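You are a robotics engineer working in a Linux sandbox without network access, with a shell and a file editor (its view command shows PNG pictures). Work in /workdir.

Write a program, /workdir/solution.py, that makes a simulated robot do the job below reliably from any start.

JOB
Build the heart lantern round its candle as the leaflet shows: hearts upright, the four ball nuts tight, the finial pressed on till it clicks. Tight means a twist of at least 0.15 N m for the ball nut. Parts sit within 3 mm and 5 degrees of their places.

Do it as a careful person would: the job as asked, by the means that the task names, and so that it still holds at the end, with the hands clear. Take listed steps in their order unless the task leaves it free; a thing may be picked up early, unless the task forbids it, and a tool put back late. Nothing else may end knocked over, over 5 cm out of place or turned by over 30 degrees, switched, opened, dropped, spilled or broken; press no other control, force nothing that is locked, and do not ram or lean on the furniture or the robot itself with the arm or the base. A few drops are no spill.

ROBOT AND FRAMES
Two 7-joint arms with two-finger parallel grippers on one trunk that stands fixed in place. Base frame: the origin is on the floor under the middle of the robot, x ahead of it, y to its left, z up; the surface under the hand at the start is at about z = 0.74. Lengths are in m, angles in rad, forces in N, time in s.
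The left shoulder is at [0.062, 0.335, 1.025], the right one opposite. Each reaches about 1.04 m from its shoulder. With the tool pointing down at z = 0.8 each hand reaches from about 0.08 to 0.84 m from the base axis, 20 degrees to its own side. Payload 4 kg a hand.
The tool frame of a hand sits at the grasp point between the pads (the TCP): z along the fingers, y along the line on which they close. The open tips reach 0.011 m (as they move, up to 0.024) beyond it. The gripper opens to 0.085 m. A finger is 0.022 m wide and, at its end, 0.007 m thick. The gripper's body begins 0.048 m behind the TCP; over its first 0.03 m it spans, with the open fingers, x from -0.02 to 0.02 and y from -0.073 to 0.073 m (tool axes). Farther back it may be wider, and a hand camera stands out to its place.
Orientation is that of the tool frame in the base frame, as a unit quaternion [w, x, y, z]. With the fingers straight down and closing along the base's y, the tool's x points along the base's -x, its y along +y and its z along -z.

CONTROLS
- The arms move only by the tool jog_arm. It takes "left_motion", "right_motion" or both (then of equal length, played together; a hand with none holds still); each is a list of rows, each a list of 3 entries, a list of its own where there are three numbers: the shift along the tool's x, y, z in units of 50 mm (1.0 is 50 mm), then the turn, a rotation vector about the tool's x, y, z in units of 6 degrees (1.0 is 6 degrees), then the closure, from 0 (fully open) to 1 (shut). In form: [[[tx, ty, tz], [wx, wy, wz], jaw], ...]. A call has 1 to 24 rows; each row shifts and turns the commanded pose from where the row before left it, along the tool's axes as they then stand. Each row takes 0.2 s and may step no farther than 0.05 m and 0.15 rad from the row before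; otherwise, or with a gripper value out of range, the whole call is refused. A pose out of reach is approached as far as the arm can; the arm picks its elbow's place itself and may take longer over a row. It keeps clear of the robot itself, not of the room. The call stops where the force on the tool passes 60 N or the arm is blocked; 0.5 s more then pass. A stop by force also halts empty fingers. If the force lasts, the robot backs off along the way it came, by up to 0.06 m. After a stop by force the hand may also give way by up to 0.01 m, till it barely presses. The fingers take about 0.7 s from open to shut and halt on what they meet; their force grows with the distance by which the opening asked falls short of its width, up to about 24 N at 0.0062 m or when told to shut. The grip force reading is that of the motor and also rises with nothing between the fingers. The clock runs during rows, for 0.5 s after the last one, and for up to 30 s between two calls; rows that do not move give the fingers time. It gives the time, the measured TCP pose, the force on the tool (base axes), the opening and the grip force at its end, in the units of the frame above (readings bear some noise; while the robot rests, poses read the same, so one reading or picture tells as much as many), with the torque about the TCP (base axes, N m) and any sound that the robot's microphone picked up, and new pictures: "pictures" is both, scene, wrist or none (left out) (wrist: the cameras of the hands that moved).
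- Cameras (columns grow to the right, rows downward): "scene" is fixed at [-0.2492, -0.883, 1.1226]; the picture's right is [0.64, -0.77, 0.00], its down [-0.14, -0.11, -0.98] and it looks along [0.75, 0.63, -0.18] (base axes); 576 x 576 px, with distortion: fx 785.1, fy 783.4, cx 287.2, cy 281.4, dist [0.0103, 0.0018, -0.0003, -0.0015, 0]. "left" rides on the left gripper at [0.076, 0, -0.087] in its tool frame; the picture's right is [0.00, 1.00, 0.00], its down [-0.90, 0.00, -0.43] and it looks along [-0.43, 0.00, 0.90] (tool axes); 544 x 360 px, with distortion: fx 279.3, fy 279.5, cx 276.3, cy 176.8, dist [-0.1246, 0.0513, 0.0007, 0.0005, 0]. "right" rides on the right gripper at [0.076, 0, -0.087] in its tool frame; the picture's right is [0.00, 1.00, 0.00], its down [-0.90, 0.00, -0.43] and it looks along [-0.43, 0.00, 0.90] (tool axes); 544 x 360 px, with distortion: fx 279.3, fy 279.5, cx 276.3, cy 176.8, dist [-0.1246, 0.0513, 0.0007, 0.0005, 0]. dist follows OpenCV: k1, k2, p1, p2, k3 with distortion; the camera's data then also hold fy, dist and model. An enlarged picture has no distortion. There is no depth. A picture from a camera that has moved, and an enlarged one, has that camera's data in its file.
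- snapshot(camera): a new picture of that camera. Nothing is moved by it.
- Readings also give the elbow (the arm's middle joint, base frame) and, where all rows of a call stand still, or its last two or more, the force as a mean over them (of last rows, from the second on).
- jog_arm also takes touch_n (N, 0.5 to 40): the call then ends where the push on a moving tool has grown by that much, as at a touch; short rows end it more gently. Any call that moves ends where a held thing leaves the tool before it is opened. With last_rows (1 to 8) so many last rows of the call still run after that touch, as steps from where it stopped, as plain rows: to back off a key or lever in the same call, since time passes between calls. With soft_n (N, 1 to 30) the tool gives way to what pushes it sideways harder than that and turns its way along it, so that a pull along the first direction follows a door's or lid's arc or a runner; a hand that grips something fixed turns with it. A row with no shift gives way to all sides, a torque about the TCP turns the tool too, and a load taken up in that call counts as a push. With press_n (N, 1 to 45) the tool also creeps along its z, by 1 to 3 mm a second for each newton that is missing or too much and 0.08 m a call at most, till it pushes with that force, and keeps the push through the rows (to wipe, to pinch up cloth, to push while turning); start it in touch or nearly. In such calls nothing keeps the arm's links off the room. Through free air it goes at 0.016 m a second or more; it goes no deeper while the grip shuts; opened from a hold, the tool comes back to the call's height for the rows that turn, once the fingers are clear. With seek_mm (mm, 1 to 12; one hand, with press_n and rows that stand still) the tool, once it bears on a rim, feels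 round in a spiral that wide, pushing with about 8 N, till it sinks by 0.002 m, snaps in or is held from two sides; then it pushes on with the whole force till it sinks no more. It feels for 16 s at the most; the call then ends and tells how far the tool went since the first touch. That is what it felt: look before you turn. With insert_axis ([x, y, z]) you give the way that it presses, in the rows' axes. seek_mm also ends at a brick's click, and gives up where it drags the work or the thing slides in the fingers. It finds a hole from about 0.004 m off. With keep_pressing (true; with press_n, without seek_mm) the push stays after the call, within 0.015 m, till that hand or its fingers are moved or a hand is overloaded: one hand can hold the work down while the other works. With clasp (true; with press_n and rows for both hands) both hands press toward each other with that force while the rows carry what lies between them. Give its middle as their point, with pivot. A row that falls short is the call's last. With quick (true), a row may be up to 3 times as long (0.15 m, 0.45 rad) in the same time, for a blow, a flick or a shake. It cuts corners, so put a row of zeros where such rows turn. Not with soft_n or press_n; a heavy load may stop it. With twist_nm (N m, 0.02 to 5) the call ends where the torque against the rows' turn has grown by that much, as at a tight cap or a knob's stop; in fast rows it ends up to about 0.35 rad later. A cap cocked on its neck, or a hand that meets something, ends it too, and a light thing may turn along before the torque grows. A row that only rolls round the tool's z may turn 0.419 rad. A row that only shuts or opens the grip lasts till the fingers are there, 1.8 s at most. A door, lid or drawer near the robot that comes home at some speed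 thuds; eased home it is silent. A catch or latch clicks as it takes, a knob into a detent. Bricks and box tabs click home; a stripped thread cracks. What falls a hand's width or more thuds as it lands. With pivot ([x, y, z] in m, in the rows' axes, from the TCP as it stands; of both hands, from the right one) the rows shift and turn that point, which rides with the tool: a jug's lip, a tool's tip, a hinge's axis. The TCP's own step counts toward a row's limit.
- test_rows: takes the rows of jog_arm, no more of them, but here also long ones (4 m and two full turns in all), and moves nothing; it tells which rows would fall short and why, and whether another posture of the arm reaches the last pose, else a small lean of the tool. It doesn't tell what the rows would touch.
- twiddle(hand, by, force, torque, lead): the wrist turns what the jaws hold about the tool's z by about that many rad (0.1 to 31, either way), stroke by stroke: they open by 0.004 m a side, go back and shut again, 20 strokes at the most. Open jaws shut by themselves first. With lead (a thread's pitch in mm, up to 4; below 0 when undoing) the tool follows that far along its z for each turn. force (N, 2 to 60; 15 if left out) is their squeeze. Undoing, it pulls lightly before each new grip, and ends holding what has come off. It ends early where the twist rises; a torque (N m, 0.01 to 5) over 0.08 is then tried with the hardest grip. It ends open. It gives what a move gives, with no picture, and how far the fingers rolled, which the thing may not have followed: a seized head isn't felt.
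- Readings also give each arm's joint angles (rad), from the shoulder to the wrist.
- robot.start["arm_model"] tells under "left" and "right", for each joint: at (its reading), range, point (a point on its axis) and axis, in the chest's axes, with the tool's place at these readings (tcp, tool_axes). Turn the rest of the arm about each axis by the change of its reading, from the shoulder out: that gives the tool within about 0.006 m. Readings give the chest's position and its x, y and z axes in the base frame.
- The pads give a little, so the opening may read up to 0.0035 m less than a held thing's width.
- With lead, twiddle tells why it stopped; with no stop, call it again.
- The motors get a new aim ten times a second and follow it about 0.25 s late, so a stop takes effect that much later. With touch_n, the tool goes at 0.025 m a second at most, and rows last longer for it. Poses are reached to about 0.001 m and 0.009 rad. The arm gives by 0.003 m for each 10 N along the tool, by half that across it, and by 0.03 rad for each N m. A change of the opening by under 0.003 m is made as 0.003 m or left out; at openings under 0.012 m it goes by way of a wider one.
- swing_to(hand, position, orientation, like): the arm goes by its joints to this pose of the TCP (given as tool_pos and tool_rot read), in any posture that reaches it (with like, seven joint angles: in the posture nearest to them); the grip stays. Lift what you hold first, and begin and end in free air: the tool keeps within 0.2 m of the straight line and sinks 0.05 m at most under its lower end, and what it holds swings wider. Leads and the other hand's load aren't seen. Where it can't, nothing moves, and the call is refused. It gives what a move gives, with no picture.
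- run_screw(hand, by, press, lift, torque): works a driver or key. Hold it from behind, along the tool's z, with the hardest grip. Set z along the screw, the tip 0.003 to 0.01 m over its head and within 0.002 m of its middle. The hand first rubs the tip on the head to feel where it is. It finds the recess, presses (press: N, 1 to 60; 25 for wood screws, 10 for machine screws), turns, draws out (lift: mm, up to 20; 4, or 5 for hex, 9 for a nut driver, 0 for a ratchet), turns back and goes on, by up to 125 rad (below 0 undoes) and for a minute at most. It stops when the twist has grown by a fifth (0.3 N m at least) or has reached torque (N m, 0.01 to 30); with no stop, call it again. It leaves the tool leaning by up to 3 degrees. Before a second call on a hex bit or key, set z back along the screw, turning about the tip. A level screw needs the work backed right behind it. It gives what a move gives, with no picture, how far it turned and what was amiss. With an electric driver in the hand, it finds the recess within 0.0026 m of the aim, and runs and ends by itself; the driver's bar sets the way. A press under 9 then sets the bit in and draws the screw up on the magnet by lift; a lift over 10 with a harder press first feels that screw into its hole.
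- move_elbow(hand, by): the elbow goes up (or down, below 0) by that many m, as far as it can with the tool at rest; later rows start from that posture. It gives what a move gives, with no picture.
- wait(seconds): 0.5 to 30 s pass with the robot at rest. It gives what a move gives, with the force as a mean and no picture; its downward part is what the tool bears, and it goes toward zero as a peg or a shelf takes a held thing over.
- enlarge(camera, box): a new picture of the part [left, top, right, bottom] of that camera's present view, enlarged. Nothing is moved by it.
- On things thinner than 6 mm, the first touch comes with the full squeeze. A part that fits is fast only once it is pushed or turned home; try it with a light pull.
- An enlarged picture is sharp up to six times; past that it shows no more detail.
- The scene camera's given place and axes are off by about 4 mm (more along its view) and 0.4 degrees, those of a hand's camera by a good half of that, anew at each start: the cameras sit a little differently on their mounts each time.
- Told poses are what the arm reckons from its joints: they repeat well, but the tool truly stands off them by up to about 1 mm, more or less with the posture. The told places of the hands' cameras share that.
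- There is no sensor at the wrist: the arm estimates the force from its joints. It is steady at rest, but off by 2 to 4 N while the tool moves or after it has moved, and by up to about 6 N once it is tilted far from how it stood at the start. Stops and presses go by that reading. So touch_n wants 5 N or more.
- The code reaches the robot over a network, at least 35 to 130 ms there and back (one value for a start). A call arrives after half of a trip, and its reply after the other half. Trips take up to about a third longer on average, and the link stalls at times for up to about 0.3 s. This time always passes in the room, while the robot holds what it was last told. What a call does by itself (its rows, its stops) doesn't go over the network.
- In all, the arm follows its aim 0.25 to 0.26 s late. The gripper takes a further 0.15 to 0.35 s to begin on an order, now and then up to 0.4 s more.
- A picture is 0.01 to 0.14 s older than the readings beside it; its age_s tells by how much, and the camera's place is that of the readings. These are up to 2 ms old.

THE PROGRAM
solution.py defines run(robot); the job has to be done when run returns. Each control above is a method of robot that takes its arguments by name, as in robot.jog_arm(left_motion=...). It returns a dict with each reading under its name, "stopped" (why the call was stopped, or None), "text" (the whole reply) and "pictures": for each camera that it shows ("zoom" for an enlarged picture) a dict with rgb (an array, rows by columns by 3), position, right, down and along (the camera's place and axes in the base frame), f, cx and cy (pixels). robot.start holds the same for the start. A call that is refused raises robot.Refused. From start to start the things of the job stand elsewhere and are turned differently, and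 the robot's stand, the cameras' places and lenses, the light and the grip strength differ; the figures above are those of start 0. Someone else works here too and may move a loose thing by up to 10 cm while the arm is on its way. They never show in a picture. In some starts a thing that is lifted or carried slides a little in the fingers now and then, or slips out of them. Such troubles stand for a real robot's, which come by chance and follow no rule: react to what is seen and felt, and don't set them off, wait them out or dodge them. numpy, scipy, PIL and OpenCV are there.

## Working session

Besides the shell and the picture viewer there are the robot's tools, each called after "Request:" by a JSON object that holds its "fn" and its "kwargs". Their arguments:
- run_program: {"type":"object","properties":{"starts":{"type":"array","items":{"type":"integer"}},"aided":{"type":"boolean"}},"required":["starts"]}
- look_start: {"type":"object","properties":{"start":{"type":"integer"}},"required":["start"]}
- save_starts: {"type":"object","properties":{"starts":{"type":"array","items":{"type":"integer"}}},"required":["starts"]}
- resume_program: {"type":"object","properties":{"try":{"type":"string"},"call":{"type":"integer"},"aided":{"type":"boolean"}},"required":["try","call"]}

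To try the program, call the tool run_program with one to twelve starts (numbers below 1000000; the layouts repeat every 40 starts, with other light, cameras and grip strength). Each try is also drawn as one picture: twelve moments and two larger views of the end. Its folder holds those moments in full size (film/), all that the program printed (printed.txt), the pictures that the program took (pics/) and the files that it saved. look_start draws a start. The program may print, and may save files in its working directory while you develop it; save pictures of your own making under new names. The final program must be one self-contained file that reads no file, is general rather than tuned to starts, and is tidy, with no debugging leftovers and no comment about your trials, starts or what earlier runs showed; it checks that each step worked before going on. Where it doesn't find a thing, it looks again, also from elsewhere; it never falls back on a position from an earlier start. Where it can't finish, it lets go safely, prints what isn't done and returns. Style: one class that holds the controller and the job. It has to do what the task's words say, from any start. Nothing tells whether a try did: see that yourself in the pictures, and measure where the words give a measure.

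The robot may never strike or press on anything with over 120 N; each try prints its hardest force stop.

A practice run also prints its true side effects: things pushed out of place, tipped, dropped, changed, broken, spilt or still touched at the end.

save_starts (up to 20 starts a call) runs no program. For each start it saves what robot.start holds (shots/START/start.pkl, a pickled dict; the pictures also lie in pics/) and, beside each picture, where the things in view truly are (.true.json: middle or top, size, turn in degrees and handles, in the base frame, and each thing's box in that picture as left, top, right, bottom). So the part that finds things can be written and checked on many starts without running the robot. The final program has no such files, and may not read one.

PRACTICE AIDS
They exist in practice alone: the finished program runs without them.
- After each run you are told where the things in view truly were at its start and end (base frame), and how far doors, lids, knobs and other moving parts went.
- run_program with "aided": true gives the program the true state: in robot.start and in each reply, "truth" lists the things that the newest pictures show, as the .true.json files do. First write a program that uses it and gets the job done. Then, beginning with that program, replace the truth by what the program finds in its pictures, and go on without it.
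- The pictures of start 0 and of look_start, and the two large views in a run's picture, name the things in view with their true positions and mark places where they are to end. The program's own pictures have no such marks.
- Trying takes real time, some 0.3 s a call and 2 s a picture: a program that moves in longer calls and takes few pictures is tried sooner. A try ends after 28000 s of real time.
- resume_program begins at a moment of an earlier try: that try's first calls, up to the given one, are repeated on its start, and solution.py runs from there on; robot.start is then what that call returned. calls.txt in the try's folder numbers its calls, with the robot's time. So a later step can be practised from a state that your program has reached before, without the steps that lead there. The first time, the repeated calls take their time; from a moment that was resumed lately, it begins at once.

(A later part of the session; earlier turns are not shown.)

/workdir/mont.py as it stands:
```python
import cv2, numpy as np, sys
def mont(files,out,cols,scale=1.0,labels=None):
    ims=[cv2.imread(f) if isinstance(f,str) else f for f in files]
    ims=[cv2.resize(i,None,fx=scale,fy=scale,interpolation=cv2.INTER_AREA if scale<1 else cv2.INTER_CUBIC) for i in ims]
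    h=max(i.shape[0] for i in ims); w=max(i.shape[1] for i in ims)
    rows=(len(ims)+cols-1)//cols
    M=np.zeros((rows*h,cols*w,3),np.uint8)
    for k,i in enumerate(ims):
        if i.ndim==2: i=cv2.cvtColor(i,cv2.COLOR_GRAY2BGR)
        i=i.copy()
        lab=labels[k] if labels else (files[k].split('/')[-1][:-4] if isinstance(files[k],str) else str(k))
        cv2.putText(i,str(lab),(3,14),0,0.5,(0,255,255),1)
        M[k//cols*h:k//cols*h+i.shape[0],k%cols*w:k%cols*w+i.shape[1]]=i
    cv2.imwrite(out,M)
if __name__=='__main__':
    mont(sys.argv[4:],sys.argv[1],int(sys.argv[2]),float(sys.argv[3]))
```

```bash
cd /workdir && sed -n '/#612 /,/#656 /p' runs/038_start178/log.txt | cut -c1-200 | head -70; python3 mont.py v/a.png 3 0.8 runs/038_start178/fit125_sight.jpg runs/038_start178/fit131_sight.jpg runs/038_start178/fit135_sight.jpg; grep -h "SIGHT.*finial" runs/03[5-8]*/log.txt | awk '{print $NF}' | sort | uniq -c
```

```text
  #612 t1701 l  (451.0,59.3,923.3) y-35.5 t0.3 F [0.0, 1.5, 2.3] Mz -0.01 w41.5 q-0.3,-0.1   
  #613 t1703 l  (451.4,59.5,973.4) y-35.5 t0.3 F [1.8, 3.0, 1.1] Mz -0.1 w41.5 q-0.3,-0.1   
  #614 t1704 r  (555.0,-60.3,923.5) y-74.2 t25.0 F [1.5, 1.8, 3.4] Mz 0.19 w41.1 q0.2,-1.3   
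  #615 t1705 r  (560.9,-81.6,968.9) y-74.2 t25.0 F [0.9, 0.5, -0.3] Mz 0.09 w41.1 q0.2,-1.3   
== CKPT tightening_nut_4 call 615 t 1705.2 real 4762
  #616 t1707 r  (561.0,-81.0,1079.6) y-74.2 t24.9 F [-0.5, 2.4, 0.9] Mz 0.06 w41.1 q0.2,-1.4   
  #617 t1711 r  (448.8,-385.2,1080.0) y-0.2 t0.0 F [2.0, 3.1, 0.8] Mz -0.09 w41.1 q0.1,0.2   
  #618 t1713 l  (669.6,121.4,972.9) y10.1 t0.2 F [1.3, 1.7, 3.5] Mz -0.07 w52.4 q-0.1,-0.5   
  #619 t1715 l  (669.9,121.4,824.4) y10.0 t0.3 F [2.1, 0.0, 2.1] Mz -0.07 w52.4 q-0.1,-0.5   
  locate finial 0.89 (669.1,116.7,747.0) y-80.0 t87.7
  fit124 spot #620 (669.1,116.6,747.0) y-78.8 t87.7 d [ 0.  -0.1  0. ] q0.84
  #621 t1716 l  (669.3,117.3,789.4) y11.0 t0.3 F [2.6, 1.4, 2.7] Mz 0.02 w52.4 q-0.1,-0.6   
  #622 t1718 l  (669.6,117.3,764.9) y11.0 t0.2 F [0.4, 0.5, 1.2] Mz -0.17 w52.4 q-0.1,-0.6 {'touch_n': 8.0}  
  #623 t1719 l  (669.0,117.4,764.7) y11.0 t0.3 F [0.7, 1.1, 2.4] Mz -0.22 w35.4 q-0.1,-0.6   
  #624 t1721 l  (668.8,117.6,776.7) y11.0 t0.3 F [-0.5, 0.6, 1.2] Mz -0.12 w35.4 q-0.1,-0.6   
  #625 t1722 l  (668.8,116.7,924.5) y11.0 t0.3 F [0.0, 3.8, 2.6] Mz 0.05 w35.4 q-0.1,-0.6   
  #626 t1724 l  (614.1,168.9,924.8) y38.2 t20.5 F [2.1, 3.1, 1.2] Mz -0.24 w35.4 q-0.2,-0.7   
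  #627 t1726 l  (566.5,214.5,924.9) y59.4 t38.2 F [1.7, 2.3, 2.2] Mz -0.29 w35.4 q-0.2,-0.7   
  #628 t1728 l  (519.0,258.7,925.3) y89.4 t55.5 F [0.3, 0.7, 2.6] Mz -0.15 w35.4 q-0.2,-0.8   
  #629 t1730 l  (518.5,258.3,845.3) y89.4 t55.4 F [0.4, 2.1, 0.7] Mz -0.06 w35.4 q-0.2,-0.6   
  fit125 sight #630 (519.0,243.0,834.7) y-0.3 t37.5 d [-0.4 -0.9 -0.2] q0.35
  fit126 sight #630 (519.0,243.0,834.7) y-0.3 t37.5 d [-0.4 -0.9 -0.2] q0.35
  SIGHT #630 finial [-0.3 -0.4  0.9] 0.8deg q0.35
  TROUBLE #630 the finial isn't seen in the fingers | attempt>advance>fit_finial>hand_over>inspect
== CKPT trouble2 call 631 t 1730.0 real 4795
  #632 t1732 l  (518.3,258.8,925.3) y89.4 t55.7 F [1.4, 3.8, 2.1] Mz -0.3 w35.4 q-0.2,-0.8   
  #633 t1734 l  (574.1,206.7,924.8) y55.5 t35.0 F [1.7, 3.3, 1.0] Mz -0.24 w35.4 q-0.2,-0.7   
  #634 t1736 l  (621.7,162.2,925.5) y34.7 t17.8 F [0.3, 2.2, 3.3] Mz 0.02 w35.4 q-0.1,-0.7   
  #635 t1738 l  (668.8,118.0,924.7) y11.1 t0.3 F [-0.5, 0.2, 3.1] Mz 0.0 w35.4 q-0.1,-0.6   
  #636 t1740 l  (668.9,118.4,784.5) y11.1 t0.3 F [-0.7, 1.5, 1.3] Mz -0.09 w35.4 q-0.1,-0.6   
  #637 t1742 l  (668.9,118.3,764.1) y11.1 t0.3 F [1.3, 0.9, 3.7] Mz 0.0 w35.4 q-0.1,-0.6 {'touch_n': 5} STOP 6: touch 
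  #638 t1743 l  (668.9,118.3,764.1) y11.1 t0.3 F [1.6, 0.7, 3.1] Mz 0.0 w52.7 q-0.1,-0.6   
  #639 t1744 l  (668.8,118.1,815.0) y11.1 t0.3 F [1.4, 1.4, 0.4] Mz -0.07 w52.7 q-0.1,-0.6   
  #640 t1746 l  (668.7,118.5,825.2) y11.1 t0.3 F [0.5, 2.3, 0.3] Mz -0.11 w52.7 q-0.1,-0.6   
  #641 t1747 l  (669.3,117.1,824.9) y11.1 t0.3 F [0.7, 3.1, 1.4] Mz -0.12 w52.7 q-0.1,-0.6   
  locate finial 0.88 (669.1,118.3,747.0) y-78.8 t87.7
  fit127 spot #642 (669.4,118.2,747.0) y-79.7 t87.7 d [ 0.3 -0.1  0. ] q0.86
  #643 t1748 l  (669.5,119.1,789.4) y10.6 t0.4 F [0.6, 1.4, 0.9] Mz -0.06 w52.7 q-0.1,-0.6   
  #644 t1750 l  (669.2,119.2,764.3) y10.6 t0.4 F [0.9, 1.1, 3.2] Mz -0.12 w52.7 q-0.1,-0.6 {'touch_n': 8.0}  
  #645 t1752 l  (669.1,119.3,765.5) y10.6 t0.0 F [0.1, 0.6, 2.3] Mz 0.0 w35.4 q-0.1,-0.6   
  #646 t1753 l  (669.6,119.0,776.7) y10.6 t0.0 F [0.9, 2.1, 0.4] Mz -0.14 w35.4 q-0.1,-0.6   
  #647 t1755 l  (669.8,119.2,926.1) y10.6 t0.0 F [1.4, 1.5, 1.4] Mz 0.01 w35.4 q-0.1,-0.5   
  #648 t1757 l  (614.2,170.5,926.3) y37.9 t20.8 F [-0.4, 1.8, 0.9] Mz -0.09 w35.4 q-0.2,-0.7   
  #649 t1759 l  (566.4,214.5,926.1) y59.3 t38.3 F [1.1, 1.1, 1.8] Mz -0.22 w35.4 q-0.2,-0.7   
  #650 t1761 l  (518.7,259.3,925.9) y90.8 t55.9 F [0.6, 2.4, 1.2] Mz -0.32 w35.4 q-0.2,-0.8   
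  #651 t1762 l  (518.4,258.7,845.7) y90.8 t55.8 F [1.9, 2.3, 1.8] Mz -0.35 w35.4 q-0.2,-0.6   
  fit128 sight #652 (518.6,243.4,834.9) y-0.3 t36.8 d [-0.7 -0.3 -0.1] q0.34
  fit129 sight #652 (518.7,243.0,834.9) y-0.3 t36.5 d [-0.7 -0.5 -0.4] q0.35
  SIGHT #652 finial [-0.1 -0.7  0.3] 0.5deg q0.34
  TROUBLE #652 the finial isn't seen in the fingers | attempt>advance>fit_finial>hand_over>inspect
== CKPT trouble3 call 653 t 1762.4 real 4845
  #654 t1764 l  (518.1,259.4,926.2) y90.8 t55.9 F [2.1, 2.9, 3.3] Mz -0.33 w35.4 q-0.2,-0.8   
  #655 t1766 l  (574.7,207.9,926.6) y55.8 t35.3 F [0.6, 1.3, 1.2] Mz -0.19 w35.4 q-0.2,-0.7   
  #656 t1768 l  (622.3,164.1,926.0) y34.5 t17.8 F [-1.2, 2.1, 1.6] Mz -0.1 w35.4 q-0.1,-0.7   
      1 q0.34
      1 q0.35
      1 q0.38
      1 q0.45
      1 q0.55
      1 q0.57
      1 q0.64
      1 q0.73
      2 q0.75
      3 q0.76
      3 q0.77
      2 q0.79
      1 q0.80
      2 q0.95
     57 q1.00
```

View /workdir/v/a.png

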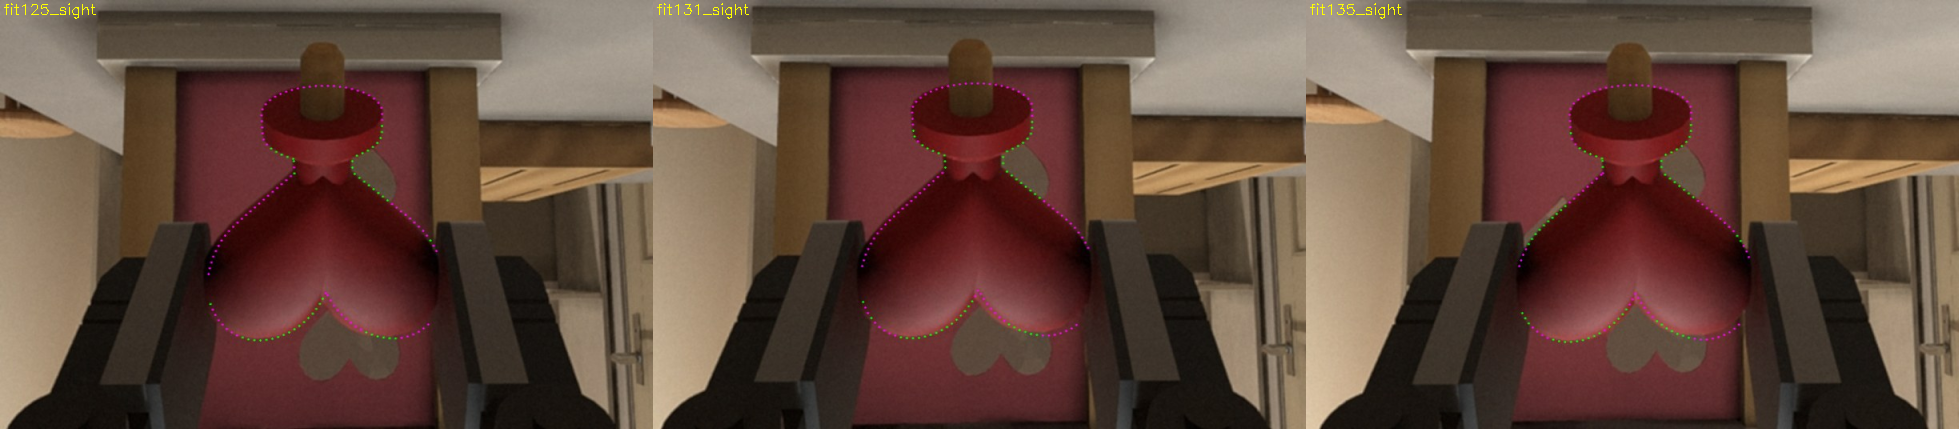

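```bash
cd /workdir && cat src/20_kit.py src/40_vision.py; cat t3.py | head -40; cat t45.py
```

```text
# ---------------------------------------------------------------- the kit (mm)
# A part's origin is the middle of its foot; a nut's is the middle of its ball, and the
# finial's lies between its lobes. A post's grooves face its +x and +y, a panel's front its -y.

CORNERS = [(-55, -55), (55, -55), (55, 55), (-55, 55)]
PANELS = ("red panel", "pink panel")
PANEL = [block((-50.5, 50.5), (-2, 2), (0, 128))]
SOLIDS = {
    "leaflet": [block((-3, 40), (-215, 215), (0, 303))],
    "post rack": [block((-140, 140), (-115, 115), (0, 15))],
    "panel rack": [block((-150, 150), (-125, 125), (0, 30))],
    "base": [pillar(72, (0, 18))],
    "cup": [pillar(27, (0, 29), True)],
    "candle": [pillar(20, (0, 70), True), pillar(5, (70, 89), True)],
    "post": [pillar(5, (0, 12)), pillar(9, (12, 141)), pillar(3, (141, 156), True)],
    "red panel": PANEL,
    "pink panel": PANEL,
    "roof": [pillar(72, (0, 8)), pillar(34, (8, 14)), pillar(20, (14, 34))],
    "nut": [pillar(12, (-9, 12), True)],
    "finial": [block((-18, 18), (-7, 7), (-20, 8)), pillar(8, (-30, -20), True),
               pillar(3, (-39, -30), True)],
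}

# Outlines to be found in pictures: (clouds of points whose convex hulls make up the shape, colour,
# +1 where the inside has more of that colour, -1 where it has less, 0 where either may be).
LOBE = np.vstack([ball(1) * [8.7, 7, 11.6] @ turn([0, -25.5 * DEG, 0]) + [0.0082, 0, -0.0033], -0.0244 * UP])
LOBES = [LOBE, LOBE * [-1, 1, 1]]
LEAN = turn([0, 31 * DEG, 0])
COLLAR = np.vstack([disc(8, -30), disc(8, -27), disc(4, -24)])
POST_TOP = [corners(xs, ys, (141,)) for xs, ys in (((-9, 9), (-9, -2.6)), ((-9, -2.6), (-8.9, 9)),
                                                   ((-3, 4), (-3, 4)), ((2.6, 9), (2.6, 9)))]
PANEL_OUTLINE = ([([corners((-50.5, 50.5), (-2, 2), (6, 128))], "red", 1)]
                 + [([corners((x,), (-2, 2), (6, 128))], "red", 0) for x in (-50.5, 50.5)])
PANEL_ENDS = {side: [([corners((side * 50.5, side * 20), (-2, 2), (6, 128))], "red", 1),
                     ([corners((side * 50.5,), (-1.2, 1.2), (6,))], "red", 0),
                     ([corners((side * 50.5,), (-1.2, 1.2), (128,))], "any", 0)] for side in (-1, 1)}
OUTLINES = {
    "table": [([corners((0, 40), (-300, 300), (0,))], "white", 1)],
    "leaflet": [([corners((0, 60), (-210, 210), (0,)) @ LEAN], "white", 1)],
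    "post rack": [([corners((-140, 140), (-115, 115), (15,))], "warm", 1)],
    "panel rack": [([corners((-150, 150), (-125, 125), (30,))], "warm", 1)],
    "base": [([square(72, 18)], "white", 1), ([disc(27.6, 18)], "white", -1)]
    + [([square(5.3, 18, x, y)], "white", -1) for x, y in CORNERS],
    "roof": [([square(72, 8)], "white", 1), ([corners((-72, 72), (-72, 72), (0, 8))], "any", 0),
             ([disc(3.2, 34)], "white", -1)] + [([disc(3.6, 8, x, y)], "white", -1) for x, y in CORNERS],
    "cup": [([disc(26, 29)], "any", 0), ([disc(22, 29)], "any", 0), ([drum(27, 29)], "any", 0)],
    "candle": [([disc(19, 70)], "any", 0), ([drum(20, 70)], "any", 0)],
    "post": [(POST_TOP, "any", 0), ([corners((-9, 9), (-9, 9), (12, 141))], "any", 0)],
    "red panel": PANEL_OUTLINE,
    "pink panel": PANEL_OUTLINE,
    "stud": [([np.vstack([disc(3), disc(3, 5.5), disc(2, 7)])], "warm", 1)],
    "nut": [([ball(11.7)], "red", 1)],
    "finial": [(LOBES + [COLLAR, np.vstack([disc(4, -24), disc(4, -14)])], "red", 1)],
}

# Things that may fall over: how high their middle then lies, how far it is from their foot, and their outlines.
LYING = {"post": (9, 76.5), "candle": (20, 35), "red panel": (2, 64), "pink panel": (2, 64)}
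FALLEN = {
    "post": [([corners((-9, 9), (-9, 9), (12, 141)), corners((-5, 5), (-5, 5), (0, 13)),
               np.vstack([disc(3, 140), disc(3, 156)])], "any", 0)],
    "candle": [([drum(20, 70), np.vstack([disc(2, 69), disc(4.5, 77), disc(1, 89)])], "any", 0)],
    **dict.fromkeys(PANELS, [([corners((-50.5, 50.5), (-2, 2), (0, 128))], "red", 1)]),
}

# Points near a panel's rim at which the fingertips may take it, and how wide they come.
RIM = [(x, z) for x in np.linspace(-32, 32, 5) for z in np.linspace(18, 110, 6) if abs(x) == 32 or abs(z - 64) == 46]
RIM_OPENING = 0.034

NUT_HOLDS = [pinch(0.009, 0.024, yaw, 0) for yaw in ALL_ROUND]

# Points inside the hearts of the panels.
HEART = np.array([(x, 0, z) for x, z in ((-11, 6), (-7, 8), (-12, 1), (-6, 3), (-6, -4), (0, 0), (0, -5), (0, -10),
                                         (6, -4), (6, 3), (12, 1), (7, 8), (11, 6))]) * MM
HEARTS = {"red panel": 2 * HEART + 0.073 * UP,
          "pink panel": np.vstack([HEART + np.array([x, 0, z]) * MM for x, z in ((-17, 99), (17, 70), (-17, 41))])}

# How things rest on a level surface, the yaws (degrees) to try, and the least match that counts.
STANCES = {"leaflet": frame(rotation=LEAN), "nut": frame([0, 0, 0.009]),
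           "finial": frame([0, 0, 0.007], turn([92.3 * DEG, 0, 0]))}
YAWS = {"leaflet": range(-24, 25, 2), "post rack": range(-30, 31, 2), "panel rack": range(-30, 31, 2),
        "base": range(-45, 45, 3), "roof": range(-45, 45, 3), "finial": range(0, 360, 10)}
MATCH = {"table": 0.15, "leaflet": 0.2, "post rack": 0.45, "panel rack": 0.45, "cup": 0.4}
UPRIGHT_YAWS = {"candle": (0,), "post": range(0, 90, 10), **dict.fromkeys(PANELS, range(0, 180, 3))}
PLAY = {"cup": (3, 3, 0, 0, 0, 0), "candle": (3, 3, 0, 0, 0, 0), "nut": (3, 3, 0, 0, 0, 0),
        "finial": (3, 3, 0, 0, 0, 6), "post": (3, 3, 0, 0, 0, 2), "red panel": (2, 2, 0, 0, 0, 1),
        "pink panel": (2, 2, 0, 0, 0, 1)}
GIRTHS = {"base": 46.7, "cup": 54, "candle": 40, "post": 18, "red panel": 4, "pink panel": 4, "roof": 39, "nut": 24,
          "finial": (35.2, 14, 46.7)}
# How far a thing may swing (degrees), shift and sink in the fingers.
SLIDES = {"nut": (0, 3, 6), "red panel": (13, 1.2, 38), "pink panel": (13, 1.2, 38)}
COLOURS = {"white": [(0, 0.3, 0.7)], "warm": [(1, 0, -1)], "red": [(1, -1.6, 0.6)], "any": np.eye(3)}


def tipped(tilt):
    """The pose of a nut that lies on its side, its hole toward +x."""
    return frame([0, 0, 0.0113], turn([0, -tilt, 0]))


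def middle_of(kind, pose):
    """The frame halfway along the body of a post, the candle or a panel."""
    return pose @ frame(LYING[kind][1] * MM * UP)


def lying(kind, slope=0.0):
    """The pose of a fallen thing with its middle over the origin and its top toward -y."""
    height, middle = np.array(LYING[kind]) * MM
    return frame((height + 0.9 * middle * abs(np.sin(slope))) * UP, turn([np.pi / 2 - slope, 0, 0])) @ frame(-middle * UP)


def across(kind, shift, yaw, lean):
    """A hold across a post or candle that lies, so far from its middle toward its top."""
    radius, middle = np.array(LYING[kind]) * MM
    return frame((middle + shift) * UP, turn([-np.pi / 2, 0, 0])) @ pinch(radius, 2 * radius, yaw, lean)


def rim_hold(x, z, swing, flip, lean=0.0):
    """A hold on a panel with the fingertips at a point (mm) of its face, the hand swung from the top
    toward +x and leant out of the panel's plane."""
    return (frame([x * MM, 0, z * MM], turn([0, swing, 0])) @ frame(0.012 * UP, turn([lean, 0, 0]))
            @ downward((tip_reach(0.004) - 0.012) * UP, flip))


def fallen(kind, pose):
    return kind in FALLEN and tilt_of(pose) > 5 * DEG


def outlines_of(kind, pose):
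    return (FALLEN if fallen(kind, pose) else OUTLINES)[kind]


def play_of(kind, pose):
    """How far (mm, degrees) a resting thing may be from where it seems to be."""
    return np.array(PLAY[kind] if kind in PLAY and not fallen(kind, pose) else (3, 3, 0, 0, 0, 2))


def skin(kind):
    """Points all over a thing."""
    return np.vstack([filling(solid) for solid in SOLIDS[kind]])


def girth(kind, hold):
    """How wide a thing is between the fingers; hold is the tool's pose in its frame."""
    return np.broadcast_to(GIRTHS[kind], 3)[abs(hold[:3, 1]).argmax()] * MM


def opening(kind, hold):
    """How wide the fingers have to be on their way to a hold."""
    aside = abs(hold[1, 3]) if kind in PANELS else 0
    return girth(kind, hold) + max(0.017, 2 * aside + 0.007)


def settled(kind, hold):
    """The hold as it is once a thing with flat faces has come to lie between the pads."""
    if kind not in ("post", "red panel", "pink panel"):
        return hold
    grip = inverse(hold)
    normal = grip[:3, abs(grip[1, :3]).argmax()]
    grip = frame(rotation=align(normal, [0, np.sign(normal[1]), 0])) @ grip
    return inverse(frame([0, -grip[1, 3], 0]) @ grip)


class Trouble(Exception):
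    """A step didn't work out."""


class Slip(Trouble):
    """A thing came out of the fingers."""


class Stuck(Trouble):
    """A step didn't work out, and another try wouldn't help."""

    # ------------------------------------------------------------ pictures

    def view_of(self, hand, picture):
        axes = np.column_stack([picture["right"], picture["down"], picture["along"]])
        told = frame(picture["position"], Rotation.from_matrix(axes).as_matrix())
        return SimpleNamespace(
            hand=hand, rgb=np.asarray(picture["rgb"], np.float32), told=told, eye=told @ self.mount[hand],
            tool=told @ inverse(CAMERA), width=self.width(hand), layers={},
            focus=np.array([picture["f"], picture.get("fy", picture["f"])]),
            middle=np.array([picture["cx"], picture["cy"]]), bend=np.array(picture.get("dist", [0] * 5)))

    def heed(self, view):
        """A picture tells the tool's place more finely than the readings; the aim is drawn toward it."""
        hand = view.hand
        self.seen[hand] = view.tool
        self.bias[hand] = view.tool[:3, 3] - self.reading[hand + "_tool_pos"]
        shift, spin = gap(self.aim[hand], view.tool)
        self.aim[hand] = blend(self.aim[hand], view.tool, 1 if shift > 1.5 * MM or spin > DEG else 0.3)
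        return view

    def look(self, hand):
        return self.heed(self.view_of(hand, self.call("snapshot", camera=hand)["pictures"][hand]))

    def look_at(self, hand, points, margin=0.006):
        """A picture of the hand's camera, enlarged round the points."""
        whole = self.view_of(hand, self.robot.start["pictures"][hand])
        eye = self.tool(hand) @ CAMERA @ self.mount[hand]
        size = np.array(whole.rgb.shape[1::-1])
        around = np.vstack([points + margin * way for way in (*np.eye(3), *-np.eye(3))])
        pixels = np.clip(self.project(whole, around, eye), 0, size)
        half = np.clip((np.ptp(pixels, axis=0) / size).max(), 1 / 6, 1) * size / 2
        middle = np.clip((pixels.min(0) + pixels.max(0)) / 2, half, size - half)
        box = [int(round(value)) for value in (*(middle - half), *(middle + half))]
        return self.heed(self.view_of(hand, self.call("enlarge", camera=hand, box=box)["pictures"]["zoom"]))

    @staticmethod
    def project(view, points, eye=None, bent=True):
        local = apply(inverse(view.eye if eye is None else eye), points)
        x, y = np.moveaxis(np.clip(local[..., :2] / np.maximum(local[..., 2:], MM), -3, 3), -1, 0)
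        k1, k2, p1, p2, k3 = view.bend * bent
        r2 = x * x + y * y
        gain = 1 + r2 * (k1 + r2 * (k2 + r2 * k3))
        return np.stack([x * gain + 2 * p1 * x * y + p2 * (r2 + 2 * x * x),
                         y * gain + 2 * p2 * x * y + p1 * (r2 + 2 * y * y)], -1) * view.focus + view.middle

    @staticmethod
    def layers(view, colour):
        if colour not in view.layers:
            view.layers[colour] = [cv2.GaussianBlur(view.rgb @ np.float32(mix), (0, 0), 0.9)
                                   for mix in COLOURS[colour]]
        return view.layers[colour]

    def visible(self, view, points, covers=()):
        """Which points are in the picture, behind neither the fingers nor the given solids."""
        pixels, size = self.project(view, points), np.array(view.rgb.shape[1::-1])
        seen = ((pixels > 3) & (pixels < size - 4)).all(-1)
        for solid in hand_solids(view.width)[6:] + hand_solids(view.width)[:1]:
            seen[seen] = ~shadowed(view.eye[:3, 3], points[seen], view.tool, solid, 1.5 * MM)
        for pose, solid in covers:
            seen[seen] = ~shadowed(view.eye[:3, 3], points[seen], pose, solid, 0.7 * MM)
        return seen

    # ------------------------------------------------------------ fitting outlines to pictures

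    def contour(self, view, clouds, pose, covers, spacing):
        """The points of an outline that are in view, their pixels, and the outline's direction in the picture."""
        clouds = [apply(pose, cloud) for cloud in clouds]
        points, tangents = trace(clouds, [self.project(view, cloud, bent=False) for cloud in clouds], spacing)
        seen = slice(None) if covers is None else self.visible(view, points, covers)
        pixels = self.project(view, points[seen])
        along = self.project(view, (points + tangents)[seen]) - pixels
        return points[seen], pixels, along / np.maximum(np.linalg.norm(along, axis=1), 1e-9)[:, None]

    def edges(self, view, outlines, pose, reach, covers):
        """Looks across the outlines for edges: rows of point, normal, pixel found, scale, strength."""
        rows = [np.zeros((0, 9))]
        for clouds, colour, sense in outlines:
            points, pixels, along = self.contour(view, clouds, pose, covers, 5)
            if not len(points):
                continue
            normals = along[:, ::-1] * [1, -1]
            scale = apply(inverse(view.eye), points)[:, 2] / view.focus[0]
            extent = np.ceil(max(reach / np.median(scale), 2.5))
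            steps = np.arange(-extent - 1.5, extent + 1.6, 0.5)
            across = pixels[:, None] + steps[:, None] * normals[:, None]
            profile = np.array([
                sum(map_coordinates(layer, (across + k * along[:, None]).T[::-1], order=1, mode="nearest").T
                    for k in (-1.5, 0, 1.5)) / 3 for layer in self.layers(view, colour)])
            slope, steps = profile[..., :-4] - profile[..., 4:], steps[2:-2]
            slope = (slope * sense if sense else abs(slope)).max(0)
            peaks = (slope[:, 1:-1] >= slope[:, :-2]) & (slope[:, 1:-1] > slope[:, 2:])
            liking = peaks * np.sqrt(np.maximum(slope[:, 1:-1], 0)) * np.exp(-(steps[1:-1] / extent) ** 2)
            best, row = liking.argmax(1) + 1, np.arange(len(points))
            low, top, high = (slope[row, best + k] for k in (-1, 0, 1))
            offset = steps[best] + 0.25 * np.clip((low - high) / np.minimum(low - 2 * top + high, -1e-6), -1, 1)
            rows.append(np.column_stack([apply(inverse(pose), points), normals, pixels + offset[:, None] * normals,
                                         scale, top * (liking.max(1) > 0)]))
        return np.vstack(rows)

    def fit(self, views, outlines, pose, play, pivot=None, reach=0.004, covers=(), calibrate=False):
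        """Fits outlines to pictures. play is how far (mm, degrees) the pose may be off along and about
        the pivot's axes. Gives the pose and the share of the outline in view that was found."""
        pivot = frame(pose[:3, 3]) if pivot is None else pivot
        play = np.r_[play, [2.5, 2.5, 2.5, 0.3, 0.3, 0.3] if calibrate else [0] * 6] * np.repeat([MM, DEG] * 2, 3)
        free, relative = play > 0, inverse(pivot) @ pose

        def unpack(values):
            change = np.zeros(12)
            change[free] = values * play[free]
            return pivot @ frame(change[:3], turn(change[3:6])) @ relative, frame(change[6:9], turn(change[9:]))

        def misses(values, found):
            trial, mount = unpack(values)
            return np.concatenate([
                ((self.project(view, apply(trial, rows[:, :3]), view.told @ mount if calibrate else None)
                  - rows[:, 5:7]) * rows[:, 3:5]).sum(1) * rows[:, 7] for view, rows in zip(views, found)])

        def cost(values, found, slop):
            miss = misses(values, found) / slop
            return np.r_[np.sign(miss) * np.sqrt(np.log1p(miss ** 2) * 40 * len(views) / len(miss)), values]

        values = np.zeros(free.sum())
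        for extent in np.geomspace(reach, 0.8 * MM, 5):
            rows = [self.edges(view, outlines, pose, extent, covers) for view in views]
            found = [part[part[:, 8] > 5] for part in rows]
            if sum(map(len, found)) < 8:
                return pose, 0.0
            values = least_squares(cost, values, args=(found, extent / 3), max_nfev=12).x
            pose, mount = unpack(values)
            if calibrate:
                self.mount[views[0].hand] = mount
                for view in views:
                    view.eye = view.told @ mount
        tolerance = np.maximum(0.5 * MM, 0.8 * np.concatenate([part[:, 7] for part in found]))
        return pose, np.sum(abs(misses(values, found)) < tolerance) / sum(map(len, rows))

    def edge_maps(self, view, colour, sense, shrink):
        """For each of 16 directions, where the shrunk picture has an edge that runs that way."""
        slope = steepest([cv2.resize(layer, None, fx=shrink, fy=shrink, interpolation=cv2.INTER_AREA).T
                          for layer in self.layers(view, colour)]).T
        ridge = np.maximum(abs(slope) - 0.8 * cv2.GaussianBlur(abs(slope), (0, 0), 2.5), 0)
        facing = np.sin(np.angle(slope) - np.arange(16)[:, None, None] * np.pi / 8)
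        maps = ridge ** 2 / (ridge ** 2 + 2.5) * np.maximum(facing * sense if sense else abs(facing), 0) ** 8
        return np.array([np.pad(cv2.dilate(layer, np.ones((3, 3))) + 0.2 * layer, 1) / 1.2 for layer in np.float32(maps)])

    def match(self, views, outlines, poses, shifts, cell, covers=None):
        """How much of the outlines lies within a cell of an edge, in enlarged pictures: for each pose and shift."""
        shifts = np.broadcast_to(np.float32(shifts), (len(poses), *np.shape(shifts)[-2:]))
        scores, weights = np.zeros(shifts.shape[:2]), np.full((len(poses), 1), 1e-9)
        for view in views:
            pixel = np.linalg.norm(view.eye[:3, 3] - poses[0][:3, 3]) / view.focus[0]
            shrink = min(1.5 * pixel / cell, 1)
            lens = np.array([[view.focus[0], 0, view.middle[0] + 0.5], [0, view.focus[1], view.middle[1] + 0.5],
                             [0, 0, 1]]) * [[shrink], [shrink], [1]] @ view.eye[:3, :3].T
            maps = {kind: self.edge_maps(view, *kind, shrink) for kind in {outline[1:] for outline in outlines}}
            for (k, pose), (clouds, *kind) in product(enumerate(poses), outlines):
                points, _, along = self.contour(view, clouds, pose, covers, max(2.5 * cell / pixel, 6))
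                way = np.rint(np.arctan2(along[:, 1], along[:, 0]) * 8 / np.pi).astype(int) % 16
                x, y, z = np.float32(lens @ (points - view.eye[:3, 3]).T)[:, None] + np.float32(
                    lens @ shifts[k].T)[..., None]
                layers = maps[tuple(kind)]
                found = layers[way, np.int32(np.clip(y / z + 1, 0, layers.shape[1] - 1)),
                               np.int32(np.clip(x / z + 1, 0, layers.shape[2] - 1))]
                scores[k] += found.sum(1) / np.sqrt(len(points) + 1)
                weights[k] += len(points) / np.sqrt(len(points) + 1)
        return scores / weights

    def redness(self, view):
        """For each pixel: 1 where it is red, below 0 where it isn't, and 0 on the fingers and on known things."""
        field = np.where(self.layers(view, "red")[0] > 0.12 * view.rgb.sum(-1), 1, -0.5).astype(np.float32)
        known = [(thing.pose, solid) for thing in self.things for solid in SOLIDS[thing.kind]
                 if not (thing.lost or thing.kind.endswith(("rack", "base")))]
        for pose, (middle, half, _) in known + [(view.tool, solid) for solid in hand_solids(view.width)[6:]]:
            points = apply(pose, middle + lattice(*[(-1, 1)] * 3) * (half + 0.003))
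            if apply(inverse(view.eye), points)[:, 2].min() > 0.01:
                cv2.fillConvexPoly(field, cv2.convexHull(np.int32(self.project(view, points, bent=False))), 0)
        return cv2.GaussianBlur(field, (0, 0), 2)

    def fit_red_patch(self, views, place):
        """The pose, if any, near a place at which a panel covers the red that nothing else explains."""
        fields = [self.redness(view) for view in views]
        face = lattice(np.linspace(-47, 47, 10), [0], np.linspace(-61, 61, 12)) * MM

        def loss(values):
            middles, turns = values[:3].T, Rotation.from_rotvec(values[3:].T).as_matrix()
            points = middles[:, None] + face @ turns.transpose(0, 2, 1)
            height = points[..., 2] - self.surface(points)
            total = 3000 * np.maximum(-height, 0).mean(1) + 300 * np.maximum(height.min(1) - 0.006, 0)
            for view, field in zip(views, fields):
                sight = view.eye[:3, 3] - middles
                area = abs((sight * turns[:, :, 1]).sum(1)) / np.linalg.norm(sight, axis=1) ** 3
                total -= area * cv2.remap(field, np.float32(self.project(view, points)), None, cv2.INTER_LINEAR).mean(1)
            return total

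        bounds = [(at - 0.2, at + 0.2) for at in place] + [(TABLE, TABLE + 0.2)] + [(-2.2, 2.2)] * 3
        best = differential_evolution(loss, bounds, strategy="rand1bin", maxiter=250, popsize=25, tol=0.003,
                                      mutation=(0.3, 0.8), recombination=0.9, seed=0, polish=False,
                                      updating="deferred", vectorized=True)
        return [frame(best.x[:3], turn(best.x[3:])) @ frame(-0.064 * UP)] if best.fun < -0.5 else []

    def face_up(self, views, kind, pose):
        """Which way round a panel lies within its outline, by its hearts; None if they aren't seen."""
        poses = [pose @ frame(0.064 * UP, np.diag([x, x * z, z])) @ frame(-0.064 * UP) for x in (1, -1) for z in (1, -1)]
        fields = [self.redness(view) for view in views]
        sights = apply(inverse(middle_of(kind, pose)), [view.eye[:3, 3] for view in views])
        facing = (sights[:, 1] / np.linalg.norm(sights, axis=1)) ** 4
        red = [np.average([cv2.remap(field, np.float32(self.project(view, apply(pose, HEARTS[kind])))[None], None,
                                     cv2.INTER_LINEAR).mean() for view, field in zip(views, fields)], weights=facing)
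               for pose in poses]
        return poses[np.argmin(red)] if min(red) < 0.3 else None

    def search(self, views, outlines, stance, yaws, low, high, covers=(), cell=0.002):
        """Tries outlines, posed as in stance and turned by each yaw, all over a level area.
        Gives the places, how well each matches, and the best yaw for each."""
        outlines = [([apply(stance, cloud) for cloud in clouds], *rest) for clouds, *rest in outlines
                    if rest[0] == outlines[0][1]]
        traces = [trace(clouds, [cloud[:, :2] / cell for cloud in clouds], 1) for clouds, _, _ in outlines]
        size = int(max(np.hypot(*points[:, :2].T).max() for points, _ in traces) / cell) + 2
        xs, ys = (np.arange(a - size * cell, b + size * cell, cell) for a, b in zip(low, high))
        grid = np.stack(np.meshgrid(xs, ys, [traces[0][0][:, 2].mean()], indexing="ij"), -1)[:, :, 0]
        _, colour, sense = outlines[0]
        field, weight = 0, 0
        for view in views:
            pixels = np.float32(self.project(view, grid))
            seen = cv2.resize(np.float32(self.visible(view, grid[::3, ::3], covers)), grid.shape[1::-1])
            slope = steepest([cv2.GaussianBlur(cv2.remap(layer, pixels, None, cv2.INTER_LINEAR,
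                                                         borderMode=cv2.BORDER_REPLICATE), (0, 0), 0.9)
                              for layer in self.layers(view, colour)])
            field = field + seen * abs(slope) / (abs(slope) + 4) * np.exp(1j * np.angle(slope) * (1 if sense else 2))
            weight = weight + seen
        field = field / np.maximum(weight, 1)
        scores = []
        for yaw in yaws:
            kernel = np.zeros((2 * size + 1,) * 2, complex)
            for (points, tangents), (_, _, sense) in zip(traces, outlines):
                place = (points[:, 0] + 1j * points[:, 1]) * np.exp(1j * yaw) / cell + size * (1 + 1j)
                inward = np.exp(1j * (np.arctan2(tangents[:, 1], tangents[:, 0]) + yaw + np.pi / 2))
                np.add.at(kernel, (np.rint(place.real).astype(int), np.rint(place.imag).astype(int)),
                          inward * sense if sense else inward ** 2)
            kernel /= sum(len(points) for points, _ in traces)
            scores.append(sum(cv2.matchTemplate(np.float32(part(field)), np.float32(part(kernel)), cv2.TM_CCORR)
                              for part in (np.real, np.imag)))
        return grid[size:-size, size:-size, :2], np.max(scores, 0), np.array(yaws)[np.argmax(scores, 0)]
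import json,sv
from lantern import *
import lantern
def jview(f):
    d=json.load(open(f[:-4]+'.json')); d['rgb']=cv2.imread(f)[:,:,::-1]
    s=LanternBuilder.__new__(LanternBuilder); s.mount={'left':np.eye(4)}; s.reading={'left_grip_width':0.085}
    return s.view_of('left',d)
def orth(v,c,z,half,res,yaw=0):
    g=np.arange(-half,half,res); X,Y=np.meshgrid(g,g)
    P=apply(frame([c[0],c[1],z],yaw=yaw),np.stack([-Y,-X,0*X],-1))
    u=LanternBuilder.project(v,P).astype(np.float32)
    return cv2.remap(v.rgb[:,:,::-1].astype(np.uint8),u[...,0],u[...,1],cv2.INTER_CUBIC)
def grid(im,step):
    im=im.copy(); n=im.shape[0]//2
    for k in range(-40,41):
        p=int(n+k*step); ov=im.copy(); cv2.line(ov,(p,0),(p,9999),(255,255,0),1); cv2.line(ov,(0,p),(9999,p),(255,255,0),1); im=cv2.addWeighted(ov,.6 if k==0 else .2,im,.4 if k==0 else .8,0)
    return im
if __name__=='__main__':
    v=jview('runs/003_start0/pics/022_zoom.png')
    m=(v.rgb[...,0]>2.2*v.rgb[...,1]); ys,xs=np.nonzero(m)
    ray=v.eye[:3,:3]@np.r_[(np.array([xs.mean(),ys.mean()])-v.middle)/v.focus,1]; c=v.eye[:3,3]+ray*(0.7475-v.eye[2,3])/ray[2]; print(c,v.eye[:3,3])
    a=grid(orth(v,c,0.7475,0.035,0.0001,np.radians(-137)),50)
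    V=sv.load(0)
    b=grid(orth(V[0],(0.59,-0.301),0.778,0.0875,0.00025,np.radians(4)),40)
    cv2.imwrite('v/a.png',np.hstack([a,b]))
    for k in (0,9,11,13):
        print(k,[ (t['name'],t['centre'],t['size'],t['yaw'],t['tilt']) for v in sv.load(k) for t in v.truth or [] if 'finial' in t['name']][:1])
def cview(run,k,ck,hand='left',width=0.05):
    """k-th picture taken (1-based)"""
    import pickle,glob
    d=pickle.load(open(ck if '/' in ck else f'runs/{run}/ckpt_{ck}.pkl','rb'))
    s=LanternBuilder.__new__(LanternBuilder); s.__dict__.update(d); s.reading[hand+'_grip_width']=width
    f=pics(run)[k-1]; p=json.load(open(f[:-4]+'.json')); p['rgb']=cv2.imread(f)[:,:,::-1]
    return s,s.view_of(hand,p)
def pics(run):
    import glob
    return sorted([f for f in glob.glob(f'runs/{run}/pics/*.png') if '/000_' not in f],key=lambda f:int(f.split('/')[-1].split('_')[0]))
def fits(run,off=0):
    import pickle
    out={}; P=pics(run)
import t3,sys
from lantern import *
S=t3.S
ims=[]
for run,(a,b) in (('037_start169',(165,166)),('037_start174',(135,138)),('037_start179',(193,196))):
    F=t3.fits(run); 
    if F[b]['pose'][2,3]<.95 or len(F[b]['outlines'])!=1: b=[n for n in F if n>a and len(F[n]['outlines'])==1][0]
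    va=t3.fviews(F[a])[0]; vb=t3.fviews(F[b])[0]
    roof=S.fit([va],OUTLINES['roof'],F[a]['out'][0],F[a]['play'],None,.003,F[a]['covers'])[0]
    hole,q=S.fit([va],[([disc(3.2,34)],'white',-1)],roof,(2,2,0,0,0,0),None,.002,F[a]['covers'])
    print(run,'old',np.round(F[a]['out'][0][:2,3]*1e3,2),'new',np.round(roof[:2,3]*1e3,2),'hole',np.round(hole[:2,3]*1e3,2),q)
    fin=F[b]['out'][0]; v=vb; im=v.rgb[:,:,::-1].astype(np.uint8); k=2.0; im=cv2.resize(im,None,fx=k,fy=k,interpolation=cv2.INTER_CUBIC)
    for P,c in ((apply(roof,disc(3.2,34)),(0,255,0)),(apply(fin,disc(3,-39)),(255,0,0)),(apply(fin,disc(8,-30)),(255,255,0))):
        for u in S.project(v,P): cv2.circle(im,tuple(np.int32(((u+.5)*k-.5)*16)),12,c,-1,cv2.LINE_AA,4)
    u=np.int32(S.project(v,apply(fin,-.035*UP))*k); ims.append(np.pad(im,((300,300),(300,300),(0,0)))[u[1]+100:u[1]+650,u[0]+50:u[0]+550])
cv2.imwrite('v/a.png',np.hstack(ims))
```

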